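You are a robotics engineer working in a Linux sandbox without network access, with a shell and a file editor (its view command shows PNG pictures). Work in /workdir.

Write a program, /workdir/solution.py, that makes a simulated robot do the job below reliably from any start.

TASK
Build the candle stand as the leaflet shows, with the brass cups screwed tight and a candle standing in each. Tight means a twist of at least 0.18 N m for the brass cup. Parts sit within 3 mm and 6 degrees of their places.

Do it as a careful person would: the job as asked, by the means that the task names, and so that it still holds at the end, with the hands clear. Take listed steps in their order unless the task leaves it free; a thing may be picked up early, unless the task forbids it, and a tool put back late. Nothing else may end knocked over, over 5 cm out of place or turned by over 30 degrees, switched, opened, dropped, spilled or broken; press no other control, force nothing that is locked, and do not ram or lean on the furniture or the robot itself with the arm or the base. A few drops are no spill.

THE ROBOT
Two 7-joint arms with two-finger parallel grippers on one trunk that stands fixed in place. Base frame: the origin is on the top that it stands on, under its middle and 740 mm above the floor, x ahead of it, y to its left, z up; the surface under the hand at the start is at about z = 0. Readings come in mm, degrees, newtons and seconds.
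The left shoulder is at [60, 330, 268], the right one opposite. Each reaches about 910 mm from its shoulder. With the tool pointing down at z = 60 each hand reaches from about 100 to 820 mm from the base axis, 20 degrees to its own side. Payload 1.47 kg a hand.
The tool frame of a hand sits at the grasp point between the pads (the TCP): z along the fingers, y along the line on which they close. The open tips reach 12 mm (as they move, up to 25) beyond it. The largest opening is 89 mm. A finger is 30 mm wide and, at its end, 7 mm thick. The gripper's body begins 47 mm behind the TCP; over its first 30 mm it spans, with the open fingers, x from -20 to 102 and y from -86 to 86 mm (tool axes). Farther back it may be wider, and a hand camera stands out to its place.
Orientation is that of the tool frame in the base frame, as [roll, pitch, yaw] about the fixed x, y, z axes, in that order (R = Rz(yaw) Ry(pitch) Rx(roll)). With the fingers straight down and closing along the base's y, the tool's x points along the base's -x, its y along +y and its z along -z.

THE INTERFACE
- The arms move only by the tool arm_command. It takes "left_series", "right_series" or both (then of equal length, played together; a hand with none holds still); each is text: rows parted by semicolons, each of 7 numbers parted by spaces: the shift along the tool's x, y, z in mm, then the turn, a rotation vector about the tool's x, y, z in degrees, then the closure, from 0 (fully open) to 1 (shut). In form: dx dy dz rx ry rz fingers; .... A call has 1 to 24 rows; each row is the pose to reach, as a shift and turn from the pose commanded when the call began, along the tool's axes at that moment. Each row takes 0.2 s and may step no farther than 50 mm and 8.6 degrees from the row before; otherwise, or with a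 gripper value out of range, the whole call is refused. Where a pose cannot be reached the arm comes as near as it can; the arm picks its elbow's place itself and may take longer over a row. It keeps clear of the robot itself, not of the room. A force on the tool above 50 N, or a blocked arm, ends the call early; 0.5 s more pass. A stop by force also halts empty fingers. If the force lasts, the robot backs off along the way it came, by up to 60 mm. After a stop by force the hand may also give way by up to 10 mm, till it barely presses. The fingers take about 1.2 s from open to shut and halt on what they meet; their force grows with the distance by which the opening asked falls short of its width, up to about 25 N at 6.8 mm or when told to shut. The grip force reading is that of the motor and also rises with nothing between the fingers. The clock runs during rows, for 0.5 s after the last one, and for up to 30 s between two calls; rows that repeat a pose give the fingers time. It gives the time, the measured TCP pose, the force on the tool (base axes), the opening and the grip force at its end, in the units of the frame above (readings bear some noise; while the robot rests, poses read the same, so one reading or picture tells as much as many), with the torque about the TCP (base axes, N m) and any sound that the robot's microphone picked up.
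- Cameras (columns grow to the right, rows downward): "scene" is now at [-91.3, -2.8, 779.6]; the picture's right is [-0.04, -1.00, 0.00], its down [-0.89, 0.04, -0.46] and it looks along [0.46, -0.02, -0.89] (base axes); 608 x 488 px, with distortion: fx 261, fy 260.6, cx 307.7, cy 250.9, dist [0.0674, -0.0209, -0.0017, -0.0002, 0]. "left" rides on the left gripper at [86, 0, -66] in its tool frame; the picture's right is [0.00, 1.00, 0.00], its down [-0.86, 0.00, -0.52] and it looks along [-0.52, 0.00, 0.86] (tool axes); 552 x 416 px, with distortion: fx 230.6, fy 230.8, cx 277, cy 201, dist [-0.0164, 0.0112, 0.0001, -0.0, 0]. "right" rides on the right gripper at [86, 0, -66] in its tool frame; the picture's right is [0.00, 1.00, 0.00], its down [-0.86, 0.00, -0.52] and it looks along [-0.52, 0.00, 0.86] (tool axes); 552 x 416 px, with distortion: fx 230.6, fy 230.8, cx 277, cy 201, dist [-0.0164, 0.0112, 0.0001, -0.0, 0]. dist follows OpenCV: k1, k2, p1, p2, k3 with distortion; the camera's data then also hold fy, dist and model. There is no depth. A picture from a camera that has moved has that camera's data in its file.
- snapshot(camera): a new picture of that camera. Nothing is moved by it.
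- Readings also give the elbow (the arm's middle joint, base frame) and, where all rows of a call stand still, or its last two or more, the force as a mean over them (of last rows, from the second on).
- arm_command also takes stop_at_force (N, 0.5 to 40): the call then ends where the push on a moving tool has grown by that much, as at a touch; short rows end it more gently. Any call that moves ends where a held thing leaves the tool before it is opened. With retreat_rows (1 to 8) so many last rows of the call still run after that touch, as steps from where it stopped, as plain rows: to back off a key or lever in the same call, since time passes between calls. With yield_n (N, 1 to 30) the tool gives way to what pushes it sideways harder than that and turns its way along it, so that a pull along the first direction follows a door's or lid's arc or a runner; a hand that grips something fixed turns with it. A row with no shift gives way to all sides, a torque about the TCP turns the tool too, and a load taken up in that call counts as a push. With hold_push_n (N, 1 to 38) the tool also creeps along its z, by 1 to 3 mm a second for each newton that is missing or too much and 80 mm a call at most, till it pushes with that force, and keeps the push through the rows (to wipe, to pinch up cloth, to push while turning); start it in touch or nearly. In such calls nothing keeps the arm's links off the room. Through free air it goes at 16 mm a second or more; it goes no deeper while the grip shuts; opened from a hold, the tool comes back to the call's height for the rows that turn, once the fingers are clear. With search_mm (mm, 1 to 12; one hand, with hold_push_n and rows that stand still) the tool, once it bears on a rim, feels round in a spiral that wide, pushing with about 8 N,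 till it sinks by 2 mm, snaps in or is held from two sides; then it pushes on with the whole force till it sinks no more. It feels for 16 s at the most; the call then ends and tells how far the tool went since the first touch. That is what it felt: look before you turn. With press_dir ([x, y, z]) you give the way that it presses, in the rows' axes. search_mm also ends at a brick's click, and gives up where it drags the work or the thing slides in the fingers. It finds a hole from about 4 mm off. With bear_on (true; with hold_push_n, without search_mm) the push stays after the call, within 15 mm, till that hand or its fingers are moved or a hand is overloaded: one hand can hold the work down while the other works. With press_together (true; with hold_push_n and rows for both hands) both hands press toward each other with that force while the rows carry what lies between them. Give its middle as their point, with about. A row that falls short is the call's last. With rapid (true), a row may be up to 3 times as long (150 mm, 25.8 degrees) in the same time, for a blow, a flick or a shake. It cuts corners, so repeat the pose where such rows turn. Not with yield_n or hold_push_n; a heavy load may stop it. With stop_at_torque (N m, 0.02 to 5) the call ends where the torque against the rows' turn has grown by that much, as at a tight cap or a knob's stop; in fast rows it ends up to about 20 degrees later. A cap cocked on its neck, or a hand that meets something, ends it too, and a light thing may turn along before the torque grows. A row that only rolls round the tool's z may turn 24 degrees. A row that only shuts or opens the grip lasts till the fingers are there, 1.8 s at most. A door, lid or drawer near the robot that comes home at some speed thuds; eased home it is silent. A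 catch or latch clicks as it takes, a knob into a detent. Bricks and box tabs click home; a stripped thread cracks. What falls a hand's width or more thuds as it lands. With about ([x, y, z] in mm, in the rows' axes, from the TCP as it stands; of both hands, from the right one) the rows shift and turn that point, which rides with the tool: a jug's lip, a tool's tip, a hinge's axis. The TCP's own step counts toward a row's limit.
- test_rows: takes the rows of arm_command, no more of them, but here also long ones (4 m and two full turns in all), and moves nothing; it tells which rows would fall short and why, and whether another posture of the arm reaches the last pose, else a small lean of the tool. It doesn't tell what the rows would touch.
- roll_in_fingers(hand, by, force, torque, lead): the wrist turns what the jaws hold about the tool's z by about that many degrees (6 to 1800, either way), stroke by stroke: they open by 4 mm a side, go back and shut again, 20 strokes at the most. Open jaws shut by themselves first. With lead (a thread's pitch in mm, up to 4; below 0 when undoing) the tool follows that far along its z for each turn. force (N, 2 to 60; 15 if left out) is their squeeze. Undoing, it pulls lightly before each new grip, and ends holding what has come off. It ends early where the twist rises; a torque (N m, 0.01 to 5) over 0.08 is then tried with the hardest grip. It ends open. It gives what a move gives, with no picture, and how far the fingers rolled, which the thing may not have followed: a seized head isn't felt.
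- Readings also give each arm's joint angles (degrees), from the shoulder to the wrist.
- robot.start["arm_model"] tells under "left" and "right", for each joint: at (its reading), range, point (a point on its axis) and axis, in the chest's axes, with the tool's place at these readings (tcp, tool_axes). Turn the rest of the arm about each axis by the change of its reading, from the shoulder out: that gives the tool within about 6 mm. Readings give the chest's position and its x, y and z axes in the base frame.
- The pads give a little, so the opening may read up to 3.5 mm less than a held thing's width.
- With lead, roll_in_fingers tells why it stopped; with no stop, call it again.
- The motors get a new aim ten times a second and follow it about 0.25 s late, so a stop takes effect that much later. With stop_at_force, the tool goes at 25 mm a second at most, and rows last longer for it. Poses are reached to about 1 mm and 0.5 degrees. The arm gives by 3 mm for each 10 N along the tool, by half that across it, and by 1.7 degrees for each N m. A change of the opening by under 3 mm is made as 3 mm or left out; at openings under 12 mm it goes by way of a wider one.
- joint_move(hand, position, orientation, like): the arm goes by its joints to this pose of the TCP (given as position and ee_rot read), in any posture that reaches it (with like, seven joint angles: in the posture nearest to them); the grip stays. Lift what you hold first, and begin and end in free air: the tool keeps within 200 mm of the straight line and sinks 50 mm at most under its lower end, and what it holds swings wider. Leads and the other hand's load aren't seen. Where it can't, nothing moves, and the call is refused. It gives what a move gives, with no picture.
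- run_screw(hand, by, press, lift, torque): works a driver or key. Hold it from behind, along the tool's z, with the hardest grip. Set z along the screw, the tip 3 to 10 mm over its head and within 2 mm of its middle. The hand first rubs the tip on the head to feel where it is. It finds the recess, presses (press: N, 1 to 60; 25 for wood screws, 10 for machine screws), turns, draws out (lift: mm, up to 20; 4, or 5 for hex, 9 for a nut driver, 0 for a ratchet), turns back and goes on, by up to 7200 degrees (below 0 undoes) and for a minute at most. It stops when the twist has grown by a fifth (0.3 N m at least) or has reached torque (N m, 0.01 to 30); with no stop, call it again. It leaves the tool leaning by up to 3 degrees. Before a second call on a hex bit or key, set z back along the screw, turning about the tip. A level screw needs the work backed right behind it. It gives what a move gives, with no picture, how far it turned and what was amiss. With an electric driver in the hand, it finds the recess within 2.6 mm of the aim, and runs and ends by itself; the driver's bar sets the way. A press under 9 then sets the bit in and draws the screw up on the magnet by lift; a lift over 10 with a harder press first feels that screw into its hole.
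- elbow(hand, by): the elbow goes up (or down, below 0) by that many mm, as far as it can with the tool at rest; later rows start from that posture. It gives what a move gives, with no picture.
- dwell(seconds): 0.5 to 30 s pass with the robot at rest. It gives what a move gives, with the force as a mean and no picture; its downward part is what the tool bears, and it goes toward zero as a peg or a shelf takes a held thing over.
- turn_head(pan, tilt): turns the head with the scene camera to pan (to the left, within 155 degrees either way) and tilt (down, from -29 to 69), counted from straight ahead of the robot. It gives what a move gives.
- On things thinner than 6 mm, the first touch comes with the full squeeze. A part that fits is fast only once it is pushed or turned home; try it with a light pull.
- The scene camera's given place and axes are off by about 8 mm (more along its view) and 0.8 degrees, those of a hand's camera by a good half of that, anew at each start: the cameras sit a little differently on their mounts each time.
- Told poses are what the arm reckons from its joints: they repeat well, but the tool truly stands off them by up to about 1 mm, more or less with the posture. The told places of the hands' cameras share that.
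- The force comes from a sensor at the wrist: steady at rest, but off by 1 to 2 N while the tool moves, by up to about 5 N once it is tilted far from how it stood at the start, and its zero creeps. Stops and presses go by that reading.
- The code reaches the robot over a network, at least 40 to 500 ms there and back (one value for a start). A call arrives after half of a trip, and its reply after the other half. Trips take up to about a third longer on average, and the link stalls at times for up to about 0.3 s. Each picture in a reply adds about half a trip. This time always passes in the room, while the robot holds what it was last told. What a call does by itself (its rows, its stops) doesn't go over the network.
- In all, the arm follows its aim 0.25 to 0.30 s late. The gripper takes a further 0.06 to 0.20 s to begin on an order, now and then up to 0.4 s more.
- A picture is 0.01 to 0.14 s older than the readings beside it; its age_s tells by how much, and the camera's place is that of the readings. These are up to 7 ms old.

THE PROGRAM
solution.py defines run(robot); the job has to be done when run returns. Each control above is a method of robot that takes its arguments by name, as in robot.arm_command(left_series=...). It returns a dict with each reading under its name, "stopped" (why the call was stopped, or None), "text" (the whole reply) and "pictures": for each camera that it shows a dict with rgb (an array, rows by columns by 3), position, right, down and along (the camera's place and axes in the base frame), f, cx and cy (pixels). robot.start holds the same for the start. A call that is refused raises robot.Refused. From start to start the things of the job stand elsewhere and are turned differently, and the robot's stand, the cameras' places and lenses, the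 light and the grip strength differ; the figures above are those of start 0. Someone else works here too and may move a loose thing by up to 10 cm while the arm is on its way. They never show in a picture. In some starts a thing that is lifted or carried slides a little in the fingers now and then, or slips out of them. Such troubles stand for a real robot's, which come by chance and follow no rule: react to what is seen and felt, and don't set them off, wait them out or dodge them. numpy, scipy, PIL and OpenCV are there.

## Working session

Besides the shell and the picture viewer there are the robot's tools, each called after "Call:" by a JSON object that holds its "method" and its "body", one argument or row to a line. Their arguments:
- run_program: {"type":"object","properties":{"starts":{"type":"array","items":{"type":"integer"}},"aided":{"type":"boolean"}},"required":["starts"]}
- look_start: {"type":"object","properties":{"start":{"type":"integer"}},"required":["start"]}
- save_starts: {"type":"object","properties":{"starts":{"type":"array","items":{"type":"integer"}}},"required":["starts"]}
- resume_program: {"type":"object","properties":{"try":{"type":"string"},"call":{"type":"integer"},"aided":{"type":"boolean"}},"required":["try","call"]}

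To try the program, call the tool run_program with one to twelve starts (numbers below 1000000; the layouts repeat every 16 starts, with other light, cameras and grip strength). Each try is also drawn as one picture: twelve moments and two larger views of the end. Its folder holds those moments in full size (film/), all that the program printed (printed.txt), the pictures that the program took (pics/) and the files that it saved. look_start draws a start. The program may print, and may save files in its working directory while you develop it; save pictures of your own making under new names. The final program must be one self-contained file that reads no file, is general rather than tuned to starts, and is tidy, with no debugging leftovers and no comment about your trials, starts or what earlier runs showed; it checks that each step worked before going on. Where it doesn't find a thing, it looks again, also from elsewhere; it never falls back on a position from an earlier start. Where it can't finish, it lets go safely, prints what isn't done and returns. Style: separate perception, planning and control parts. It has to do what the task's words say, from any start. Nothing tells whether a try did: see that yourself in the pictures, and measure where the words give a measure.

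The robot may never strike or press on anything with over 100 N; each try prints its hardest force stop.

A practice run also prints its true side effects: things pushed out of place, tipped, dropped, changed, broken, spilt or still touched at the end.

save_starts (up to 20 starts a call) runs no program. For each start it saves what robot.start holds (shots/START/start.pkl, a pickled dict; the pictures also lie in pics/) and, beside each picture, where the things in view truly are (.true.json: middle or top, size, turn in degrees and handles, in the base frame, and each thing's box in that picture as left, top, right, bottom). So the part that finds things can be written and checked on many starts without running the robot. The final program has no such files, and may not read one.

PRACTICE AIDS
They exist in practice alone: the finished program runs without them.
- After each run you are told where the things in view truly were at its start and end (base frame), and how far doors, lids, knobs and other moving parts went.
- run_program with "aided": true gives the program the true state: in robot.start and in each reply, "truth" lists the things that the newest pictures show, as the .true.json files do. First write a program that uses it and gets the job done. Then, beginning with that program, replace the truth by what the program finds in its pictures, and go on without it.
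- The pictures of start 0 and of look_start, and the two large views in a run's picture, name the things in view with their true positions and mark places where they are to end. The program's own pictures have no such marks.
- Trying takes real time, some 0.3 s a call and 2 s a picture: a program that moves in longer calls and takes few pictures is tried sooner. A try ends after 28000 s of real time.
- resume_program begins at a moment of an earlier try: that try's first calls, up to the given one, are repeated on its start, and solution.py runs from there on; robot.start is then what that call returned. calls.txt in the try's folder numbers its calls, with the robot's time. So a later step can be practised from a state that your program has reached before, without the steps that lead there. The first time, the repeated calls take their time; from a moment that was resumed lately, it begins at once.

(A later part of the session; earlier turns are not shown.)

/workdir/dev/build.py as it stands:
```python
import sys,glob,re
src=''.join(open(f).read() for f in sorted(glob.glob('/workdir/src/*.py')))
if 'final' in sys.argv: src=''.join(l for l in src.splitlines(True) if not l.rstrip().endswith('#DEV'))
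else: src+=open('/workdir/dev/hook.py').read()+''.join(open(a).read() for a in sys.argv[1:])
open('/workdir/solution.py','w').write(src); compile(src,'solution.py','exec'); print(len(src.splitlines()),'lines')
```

```bash
cd /workdir && ls . dev src runs | head -120 && wc -l src/*.py && python3 dev/build.py && wc -l solution.py
```

```text
.:
dev
pics
runs
shots
solution.py
src
start0

dev:
ba0.py
build.py
data.py
ed.py
eng.py
f1.py
f2.py
f3.py
f4.py
f5.py
f6.py
f7.py
g1.py
h1.py
h2.py
h3.py
h4.py
h5.py
h6.py
h7.py
h8.py
he.pkl
hook.py
k1.py
k2.py
k3.py
kin0.py
lg.sh
lib0.py
lib1.py
m1.py
mont.py
o1.py
ov0.py
ov1.py
p1.py
p2.py
q1.py
r.py
s1.py
scene_a.png
scene_b.png
scene_c.png
scene_d.png
solution_007.py
t1.py
t2.py
t3.py
t4.py
t5.py
truth.py
v.png
v2.png
x1.py
x2.py

runs:
002_start0
003_start0
004_start0
005_start0
005_start14
005_start7
006_start0
006_start1
006_start11
006_start12
006_start13
006_start15
006_start2
006_start3
006_start5
006_start7
006_start8
006_start9
007_start0
007_start1
007_start4
008_start0
008_start4
009_start0
009_start11
009_start4
009_start8
010_start0
010_start1
010_start2
010_start3
010_start4
010_start5
010_start6
010_start7
011_start10
011_start11
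011_start12
011_start2
011_start5
011_start7
011_start8
011_start9

src:
a_common.py
b_vision.py
c_detect.py
d_world.py
e_plan.py
f_control.py
g_job.py
   177 src/a_common.py
   220 src/b_vision.py
   366 src/c_detect.py
   248 src/d_world.py
   576 src/e_plan.py
   127 src/f_control.py
   551 src/g_job.py
  2265 total
2313 lines
2313 solution.py
```

```bash
cd /workdir && cat src/g_job.py
```

```text
# ======================================================================================
# The job
# ======================================================================================

TIGHT = 0.23    # N m, the least twist that is taken as tight; the task asks for 0.18
FIRM = 0.30     # N m, the twist that is aimed for
SEATED = 4.0    # how near to its height a part must be seen to count as in its place
ENGAGED = 3.5   # how far a part must sink past its rod's tip or its cup's rim to count as started


@dataclass
class Load:
    """A part in a hand."""
    side: str
    kind: str
    grip: Pose
    width: float


class Job:
    def __init__(self, robot):
        self.link = Link(robot)
        self.hands = {side: Hand(self.link, side) for side in ('right', 'left')}
        self.arms = {side: Arm(side, robot.start) for side in self.hands}
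        self.cameras = {side: Camera() for side in self.hands}
        self.world = World()
        self.load = None
        self.last_side = 'right'
        self.barred = {side: [] for side in self.hands}

    # ---- Getting about

    def obstacles(self, side, **but):
        idle = other_side(side)
        return obstacles_of(self.world, self.arms[idle].balls(self.hands[idle].posture[None], whole=True)[0], **but)

    def carried(self, side):
        return self.load if self.load and self.load.side == side else None

    def load_balls(self, side):
        load = self.carried(side)
        return load and part_balls(load.kind, load.grip)

    def rise(self, side):
        """Takes a hand up to cruising height, at first by the way that leads out from between things."""
        hand, load = self.hands[side], self.carried(side)
        height = self.obstacles(side).top + 20 + (hang_of(load.kind) if load else 20)
        if hand.aim.p[2] < height - 30 and way_in(hand.aim)[2] < APPROACH - 0.1:
            hand.move(hand.aim.shifted(way_in(hand.aim)))
        if hand.aim.p[2] < height - 5:
            hand.move(hand.aim.shifted(Z * (height - hand.aim.p[2])))

    def travel(self, side, pose, posture):
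        """Swings an arm to a pose by a free way; tells whether there was one."""
        arm, hand, refused = self.arms[side], self.hands[side], []
        self.last_side = side
        while np.abs(hand.posture - posture).max() > 6 or np.linalg.norm(hand.aim.p - pose.p) > 0.1:
            way = route(arm, hand.posture, posture, self.obstacles(side), hand.opening, self.load_balls(side), refused)
            if way is None or len(refused) > 2:
                return False
            try:
                for leg, q in enumerate(way, 1):
                    hand.swing(pose if leg == len(way) else arm.pose(q), q)
                break
            except self.link.robot.Refused as refusal:
                log('REFUSED', refusal, q)  #DEV
                refused.append((hand.posture, q))
        return True

    def rest_posture(self, side, rest):
        return self.arms[side].posture(hand_pose(side, *RESTS[rest]))

    def resting_arm(self, side, rest):
        return self.arms[side].balls(self.rest_posture(side, rest)[None], whole=True)[0]

    def rest(self, side, rest=0):
        if not self.travel(side, hand_pose(side, *RESTS[rest]), self.rest_posture(side, rest)):
            raise Setback(f'the {side} arm has no free way to its resting place')

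    def go_to_first(self, side, dives):
        """Goes to the hover of the first of these dives that the arm can make."""
        for dive in dives[:5]:
            if self.travel(side, dive.hover, dive.posture) and self.hands[side].can_reach([dive.near, dive.goal]):
                return dive
        return None

    # ---- Looking

    def snapshot(self, side):
        shot, load = self.hands[side].snapshot(), self.carried(side)
        if load:
            shot.load = clouds_of(load.kind, shot.tool @ load.grip)
        return shot

    def look(self, side, subject=None):
        return self.cameras[side].develop(self.snapshot(side), subject)

    def look_round(self, lookouts):
        """Pictures from each hand at these lookouts, raised where something is in the way."""
        shots = {side: [] for side in self.hands}
        order = sorted(self.hands, key=lambda side: np.linalg.norm(self.hands[side].pose.p - ARM_FEET[side]))
        self.rest(order[0])
        for side in reversed(order):
            arm, hand, obstacles = self.arms[side], self.hands[side], self.obstacles(side)
            for lookout in lookouts:
                for lift in (0, 60, 120):
                    pose = hand_pose(side, *lookout).shifted(Z * lift)
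                    posture = arm.posture(pose)
                    if (posture is not None and arm.gap(posture[None], obstacles, hand.opening, self.load_balls(side))[0] > 15
                            and self.travel(side, pose, posture)):
                        shots[side].append(self.snapshot(side))
                        break
            self.rest(side)
        return shots

    def survey(self):
        """Finds everything on the table anew; looks from further places if something is missing."""
        world, shots = self.world, {side: [] for side in self.hands}
        for side, hand in self.hands.items():
            if hand.closure > 0 and not self.carried(side):
                hand.open_to(FULL_OPENING)
        for lookouts in (LOOKOUTS, OTHER_LOOKOUTS):
            for side, taken in self.look_round(lookouts).items():
                shots[side] += taken
            if world.room is None and not self.learn_room(shots):
                continue
            views = [self.cameras[side].develop(shot) for side in shots for shot in shots[side]]
            if world.find_stand(views):
                if not self.load:
                    world.rider = world.height_on_rod(views, world.next_seat)
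                world.find_loose(views)
                log_world(world)  #DEV
                if not world.missing():
                    return
        if world.stand is None:
            raise Setback('the stand was not found', survey=True)

    def learn_room(self, shots):
        """Calibrates the cameras and finds the board and the walls; tells whether that worked."""
        def views():
            return [self.cameras[side].develop(shot) for side in shots for shot in shots[side]]

        for side, camera in self.cameras.items():
            camera.balance(shots[side])
        board = find_board(views())
        if board is None or not all([camera.calibrate(shots[side], board) for side, camera in self.cameras.items()]):
            return False
        log('mounts', *[c.mount for c in self.cameras.values()])  #DEV
        self.world.board = find_board(views())
        self.world.room = find_room(views(), self.world.board)
        return True

    def check_load(self):
        """Makes sure that the part is still in the fingers."""
        load = self.load
        if abs(self.hands[load.side].opening - load.width) > 0.45 * load.width:
            self.hold(None)
            raise Setback(f'the {load.kind} slipped out of the fingers')

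    def look_at_load(self):
        """Finds how the part lies in the fingers; returns the view of what is behind it."""
        load, hand = self.load, self.hands[self.load.side]
        self.check_load()
        view = self.cameras[load.side].develop(hand.snapshot(), hand.pose.p)
        grip, quality = find_held(view, hand.pose, load.kind, load.grip)
        log('held', load.kind, grip.p, grip.p - load.grip.p, 'pitch %.1f/%.1f q %.2f' % (pitch_of(load.grip), pitch_of(grip), quality), 'at', hand.pose.apply(grip.p), 'w', hand.opening, load.width)  #DEV
        if quality > 0.45:
            load.grip = grip
        return view.without(clouds_of(load.kind, hand.pose @ load.grip))

    def look_at_part(self, side, part, goal):
        """Checks that a part and its surroundings are as planned for; returns the dive, made to fit."""
        world, hand, before = self.world, self.hands[side], part.pose
        view = self.look(side, part.pose.p)
        there = world.refit(view, part)
        if not there:
            world.forget(part)
        world.notice(view.without(ROBOT_CLOUDS))
        if not there:
            raise Setback(f'the {part.kind} is not where it was')
        if angle_between(part.pose.axis, before.axis) > 15:
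            raise Setback(f'the {part.kind} does not lie as it seemed to')
        goal = off_ground(world.board, part.pose @ before.inverse() @ goal, hand.opening - 18)
        dive, = plan_dives(self.arms[side], [goal], way_to(part.kind, goal), self.obstacles(side, but_part=part),
                           hand.opening, hang_of(part.kind), hand.posture, margin=0.0)
        if dive is None:
            raise Setback(f'something is in the way of the {part.kind}')
        return dive

    def check_stand(self, views, rod):
        if not self.world.track_stand(views, rod):
            raise Setback('the stand is not where it was', survey=True)

    def look_at_rod(self, side, seat):
        """Finds whether a part is on the rod of this seat, and how high."""
        world = self.world
        view = self.look(side, world.seat_pose(seat).p)
        self.check_stand([view], seat.rod)
        world.rider = world.height_on_rod([view], seat)

    # ---- Fetching

    def hold(self, load):
        self.load, self.world.in_hand = load, load is not None

    def choose_fetch(self, seat):
        world = self.world
        for rest in range(len(RESTS)):
            plans = []
            for side, arm in self.arms.items():
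                plans += [plan_fetch(arm, world, part, seat, self.resting_arm(other_side(side), rest), rest,
                                     self.hands[side].posture, self.barred[side])
                          for part in world.loose if part.kind == seat.kind]
            if any(plans):
                return min(filter(None, plans), key=lambda plan: plan.cost + 3 * (1 - plan.part.quality))
        self.barred = {side: [] for side in self.hands}
        raise Setback(f'no {seat.kind} was found that a hand can take', survey=True)

    def take(self, fetch):
        """Picks a loose part up and lifts it."""
        side, part, grasp, hand = fetch.side, fetch.part, fetch.grasp, self.hands[fetch.side]
        log('FETCH', part.kind, part.pose.p, 'tilt %.0f' % part.pose.tilt, side, 'cost %.1f lean %.0f pitch %.0f' % (fetch.cost, angle_between(grasp.tool.axis, -Z), pitch_of(grasp.grip)), grasp.grip.p, fetch.direct)  #DEV
        self.rest(other_side(side), fetch.rest)
        if not self.go_to_first(side, [fetch.dive]):
            self.barred[side].append(grasp.tool)
            raise Setback(f'the {side} hand cannot get at the {part.kind} that way')
        hand.open_to(grasp.opening)
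        dive = self.look_at_part(side, part, grasp.tool)
        hand.move(dive.near)
        dive = self.look_at_part(side, part, dive.goal)
        try:
            if np.linalg.norm(dive.near.p - hand.aim.p) > 2:
                hand.move(dive.near)
            hand.move(dive.goal, step=5, stop_at_force=6)
            hand.shut()
            if abs(hand.opening - grasp.width + 1) > 3.5:
                hand.open_to(grasp.opening)
                raise Setback(f'the fingers did not close properly on the {part.kind}')
        except Setback:
            self.barred[side].append(grasp.tool)
            self.world.forget(part)
            raise
        self.world.loose.remove(part)
        self.hold(Load(side, part.kind, gripped(hand.pose, part, grasp.grip), hand.opening))
        hand.move(dive.near, step=14)
        hand.move(dive.hover)
        self.check_load()

    def set_down(self):
        """Puts the part in the hand down on a free place of the board."""
        load, world = self.load, self.world
        side, hand = load.side, self.hands[load.side]
        self.look_at_load()
        self.rise(side)
        dive = self.go_to_first(side, plan_set_down(self.arms[side], world, load.kind, load.grip, load.width,
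                                                    self.obstacles(side), hand.posture))
        if dive is None:
            raise Setback(f'there is no place to put the {load.kind} down')
        hand.move(dive.near, step=5, stop_at_force=6)
        self.check_load()
        hand.glide(dive.goal.shifted(Z * -0.5), step=3, stop_at_force=4)
        part = hand.pose @ load.grip
        hand.open_to(load.width + 16)
        self.hold(None)
        R = np.eye(3) if part.tilt < 15 else swing(Z, part.axis)
        world.loose.append(Sighting(load.kind, world.board.resting(SHAPES[load.kind], part.p, R), 0.9))
        hand.move(dive.near, step=14)
        hand.move(dive.hover)

    def carry_to(self, seat):
        """Brings a part over its seat, by way of the board if it cannot be taken with a fitting grip."""
        for _ in range(4):
            if not self.load:
                self.take(self.choose_fetch(seat))
            load, side = self.load, self.load.side
            dives = plan_seating(self.arms[side], self.world, seat, load.grip, load.width,
                                 self.obstacles(side, but_rod=seat.rod), self.hands[side].posture)
            if self.go_to_first(side, dives):
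                return
            self.set_down()
        raise Setback(f'no grip was found with which to seat the {seat.kind}')

    # ---- Seating

    def depth_on(self, seat):
        """How far the part in the hand is down on its rod or in its cup; below 0 while it is above."""
        home = self.world.seat_pose(seat)
        return seat.entry - float((self.hands[self.load.side].pose.apply(self.load.grip.p) - home.p) @ home.axis)

    def tool_at(self, seat, depth):
        """The pose in which the hand holds its part in line with a seat, at this depth."""
        home = self.world.seat_pose(seat)
        return aligned(self.hands[self.load.side].aim, self.load.grip, home.apply(Z * (seat.entry - depth)), home.axis)

    def sight(self, seat, views):
        """Measures the part in the hand and its rod in one more picture."""
        views.append(self.look_at_load())
        self.check_stand(views[-2:], seat.rod)
        if not can_seat(seat.kind, self.load.grip):
            raise Setback(f'the {seat.kind} has turned in the fingers')

    def engage(self, seat):
        """Gets the part started on its rod or in its cup, feeling for the way in if it catches."""
        load, hand, views = self.load, self.hands[self.load.side], []
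        self.sight(seat, views)
        for _ in range(3):
            hand.move(self.tool_at(seat, -LOOK_GAP))
            self.sight(seat, views)
            if not hand.glide(self.tool_at(seat, -3), step=5, stop_at_force=3):
                hand.glide(self.tool_at(seat, ENGAGED + 2), step=1, stop_at_force=3)
            for radius, rows in ((1.2, 12), (2.3, 14)):
                if self.depth_on(seat) < ENGAGED:
                    log('caught at %.1f' % self.depth_on(seat))  #DEV
                    hand.stir(-self.world.stand.axis, radius, rows)
            depth = self.depth_on(seat)
            log('engage %.1f' % depth)  #DEV
            if depth < -1.5:
                load.grip = load.grip.shifted(self.world.stand.axis @ hand.pose.R * depth)
            if depth >= ENGAGED:
                self.sight(seat, [])
                off = self.world.seat_pose(seat).local(hand.pose.apply(load.grip.p))[:2]
                log('off', off)  #DEV
                if np.linalg.norm(off) < 4:
                    return
            self.check_load()
            hand.move(hand.aim.shifted(self.world.stand.axis * (depth + 6)), step=6)
            views = []
        self.set_down()
        raise Setback(f'the {seat} did not go on')

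    def lower(self, seat):
        """Slides the part down as far as the hand can go with it, stirring it past where it catches."""
        load, hand, down = self.load, self.hands[self.load.side], -self.world.stand.axis
        goal = seat.entry - release_height(seat, load.grip, load.width)
        for _ in range(4):
            stopped = hand.glide(hand.aim.shifted(down * (goal - self.depth_on(seat))), step=4 if seat.kind in BEADS else 2,
                                 stop_at_force=4, yield_n=2)
            rest = goal - self.depth_on(seat)
            log('lower: rest %.1f of %.1f' % (rest, goal), bool(stopped))  #DEV
            if rest < (10 if seat.kind in BEADS else 6.5):
                break
            if stopped:
                hand.stir(down, 0.7, 6)

    def regrip(self, seat):
        """Takes hold of the part that is on its rod but not yet home."""
        world, hold = self.world, HOLDS[seat.kind][0]
        grip = pad_grips(hold, 0.0)[0][1].inverse()
        plans = [(dive.cost, side, dive) for side, arm in self.arms.items()
                 for dive in plan_seating(arm, world, seat, grip, hold.width,
                                          obstacles_of(world, self.resting_arm(other_side(side), 0), but_rod=seat.rod),
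                                          self.hands[side].posture)[:3]]
        for _, side, dive in sorted(plans, key=lambda plan: plan[0]):
            self.rest(other_side(side))
            if self.go_to_first(side, [dive]):
                break
        else:
            raise Setback(f'no hand can get at the {seat}')
        hand = self.hands[side]
        hand.open_to(hold.width + 18)
        self.look_at_rod(side, seat)
        if world.rider is None:
            raise Setback(f'there is no {seat}')
        home = world.seat_pose(seat)
        height = max(world.rider + 2, release_height(seat, grip, hold.width))
        hand.move(aligned(hand.aim, grip, home.apply(Z * (seat.entry + LOOK_GAP)), home.axis))
        hand.move(aligned(hand.aim, grip, home.apply(Z * height), home.axis), step=5, stop_at_force=6)
        hand.shut()
        if abs(hand.opening - hold.width + 1) > 4:
            raise Setback(f'the fingers did not close properly on the {seat}')
        self.hold(Load(side, seat.kind, grip.shifted(Z * (height - world.rider)), hand.opening))
        world.rider = None

    def screw(self, side, seat):
        """Runs the cup in the hand down its thread, stroke by stroke, and tightens it."""
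        hand, wide = self.hands[side], HOLDS['cup'][0].width + 9
        back, forth = plan_stroke(self.arms[side], hand.posture, self.obstacles(side, but_rod=seat.rod), wide)
        if back + forth < 60:
            raise Setback('there is no room to turn the cup')
        level, at, snug = hand.aim.p - hand.aim.axis * 1.5, 0.0, False
        hand.run([np.r_[Z * 1.0, 0, 0, 0]])
        for _ in range(int(2500 / (back + forth)) + 2):
            if forth - at > 5:
                angle, snug = hand.roll(forth - at, THREAD_PITCH * (forth - at) / 360, stop_at_torque=0.1)
                at += angle
            log('stroke at %.0f' % at, 'z %.1f' % hand.pose.p[2], hand.reading('ft_force'), hand.reading('torque'), hand.opening, hand.posture.round(), snug and snug[:70])  #DEV
            hand.open_to(wide)
            start = float(np.clip(at, -back, forth - 60)) if snug else -back
            hand.roll(start - at, (level - hand.aim.p) @ hand.aim.axis)
            at, zero = start, hand.twist()
            hand.shut()
            if snug:
                angle, twist = self.tighten(hand, zero)
                at += angle
                if twist >= TIGHT:
                    return
        raise Setback('the cup does not come tight')

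    @staticmethod
    def tighten(hand, zero):
        """Turns a snug cup on in small steps, pressing the stand down; returns the angle and the greatest twist."""
        angle, most = hand.roll(2, 4.0)[0], 0.0
        while True:
            twist = hand.twist() - zero
            log('tighten %.0f %.3f' % (angle, twist), hand.reading('ft_force'), 'lag %.1f' % turn_vector(hand.pose.R.T @ hand.aim.R)[2])  #DEV
            if twist >= FIRM or most >= max(TIGHT, twist) or angle > 42:
                return angle, max(most, twist)
            most = max(most, twist)
            angle += hand.roll(3 if twist < 0.2 else 2, 0.15)[0]

    def mount(self, seat):
        """Puts a part in its place on the stand and checks that it is there."""
        world = self.world
        if not self.load and world.rider is None:
            self.level_stand()
        if world.rider is not None and abs(world.rider) < SEATED and seat.kind != 'cup':
            return world.seat_next()
        if world.rider is None:
            self.carry_to(seat)
            self.engage(seat)
        else:
            self.regrip(seat)
        load, side, hand = self.load, self.load.side, self.hands[self.load.side]
        if seat.kind != 'cup':
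            self.lower(seat)
        self.hold(None)
        world.rider = 0.0
        if seat.kind == 'cup':
            self.screw(side, seat)
        hand.open_to(load.width + 14)
        axis = world.stand.axis
        top = world.seat_pose(seat).apply(Z * (seat.entry + SHAPES[seat.kind].height / 2))
        hand.move(hand.aim.shifted(axis * max(0.0, (top - hand.aim.p) @ axis + 35)))
        self.look_at_rod(side, seat)
        if world.rider is None or abs(world.rider) >= SEATED:
            raise Setback(f'the {seat} is not in its place')
        log('SEATED', seat, '%.1f' % world.rider)  #DEV
        world.seat_next()
        self.rise(side)

    def level_stand(self):
        """If the stand hangs over the board's edge, lifts it by its middle rod and sets it flat on the board."""
        world = self.world
        if stands_firmly(world) or any(seat.rod == 1 and seat.head > 60 for seat in world.seated):
            return
        for place, side in itertools.product(level_places(world), sorted(self.hands, key=lambda side: -world.stand.p[1] * ARM_FEET[side][1])):
            hand = self.hands[side]
            dives = plan_stand_move(self.arms[side], world, place, self.obstacles(side, but_stand=True), hand.posture)
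            if dives:
                self.rest(other_side(side))
            if dives and self.go_to_first(side, dives[:1]):
                break
        else:
            return
        log('LEVEL', world.stand.p, place.p, side)  #DEV
        grip = world.stand.inverse() @ dives[0].goal
        hand.open_to(36)
        self.check_stand([self.look(side)], 1)
        hand.move(world.stand @ grip.shifted(Z * APPROACH))
        hand.move(world.stand @ grip, step=5, stop_at_force=6)
        hand.shut()
        held = Pose([*world.stand.p[:2], place.p[2] + 16], swing(world.stand.axis, Z) @ world.stand.R)
        try:
            if not 4 < hand.opening < 10:
                raise Setback('the fingers did not close on the middle rod', survey=True)
            hand.move(held @ grip, step=4)
            hand.move((place @ grip).shifted(Z * 16), step=8)
        finally:
            hand.glide(hand.aim.shifted(Z * -24), step=2.5, stop_at_force=9)
            world.stand = Pose([*(hand.pose @ grip.inverse()).p[:2], place.p[2]], place.R)
            hand.open_to(36)
        hand.move(hand.aim.shifted(Z * 110))
        view = self.look(side)
        self.check_stand([view], 1)

    # ---- The whole

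    def recover(self, setback):
        """Raises the hand and brings the picture of the table up to date."""
        world, side = self.world, self.last_side
        hand = self.hands[side]
        if self.load and hand.opening < 0.55 * self.load.width:
            self.hold(None)
        if not self.load and hand.closure == 1:
            hand.open_to(max(hand.opening + 14, 50))
        self.rise(side)
        if world.stand and world.missing() and not setback.survey:
            view = self.look(side)
            if not self.load:
                world.rider = world.height_on_rod([view], world.next_seat)
            world.notice(view)
        if setback.survey or world.stand is None or world.missing():
            self.survey()

    def persist(self, step, *arguments, tries=8):
        """Runs a step until it works; tells whether it did."""
        setback = None
        for _ in range(tries):
            try:
                if setback:
                    self.recover(setback)
                step(*arguments)
                return True
            except Setback as trouble:
                log('SETBACK', trouble)  #DEV
                setback = trouble
            except self.link.robot.Refused as refusal:
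                log('SETBACK', 'refused', refusal)  #DEV
                setback = Setback(f'a move was refused ({refusal})')
        print(f'Giving up: {setback}.')
        return False

    def build(self):
        if self.persist(self.survey, tries=2):
            while self.world.next_seat and self.persist(self.mount, self.world.next_seat):
                pass

    def let_go(self):
        """Puts down what is still held, on the spot if need be, and takes the hands clear."""
        if self.load:
            side, hand = self.load.side, self.hands[self.load.side]
            try:
                self.set_down()
            except Setback:
                hand.glide(hand.aim.shifted(Z * (BOARD_TOP - hand.aim.p[2])), step=5, stop_at_force=4)
                self.hold(None)
        for side in sorted(self.hands, key=lambda side: side != self.last_side):
            hand = self.hands[side]
            try:
                if hand.closure == 1:
                    hand.open_to(hand.opening + 14)
                self.rise(side)
                self.rest(side)
            except Setback as trouble:
                print(f'Not done: clearing the hands, as {trouble}.')

    def report(self):
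        for seat in self.world.seats:
            if seat not in self.world.seated:
                print(f'Not done: the {seat}.')


def run(robot):
    job = Job(robot)
    log_begin(job)  #DEV
    job.build()
    job.let_go()
    job.report()
    log_end(job)  #DEV
```

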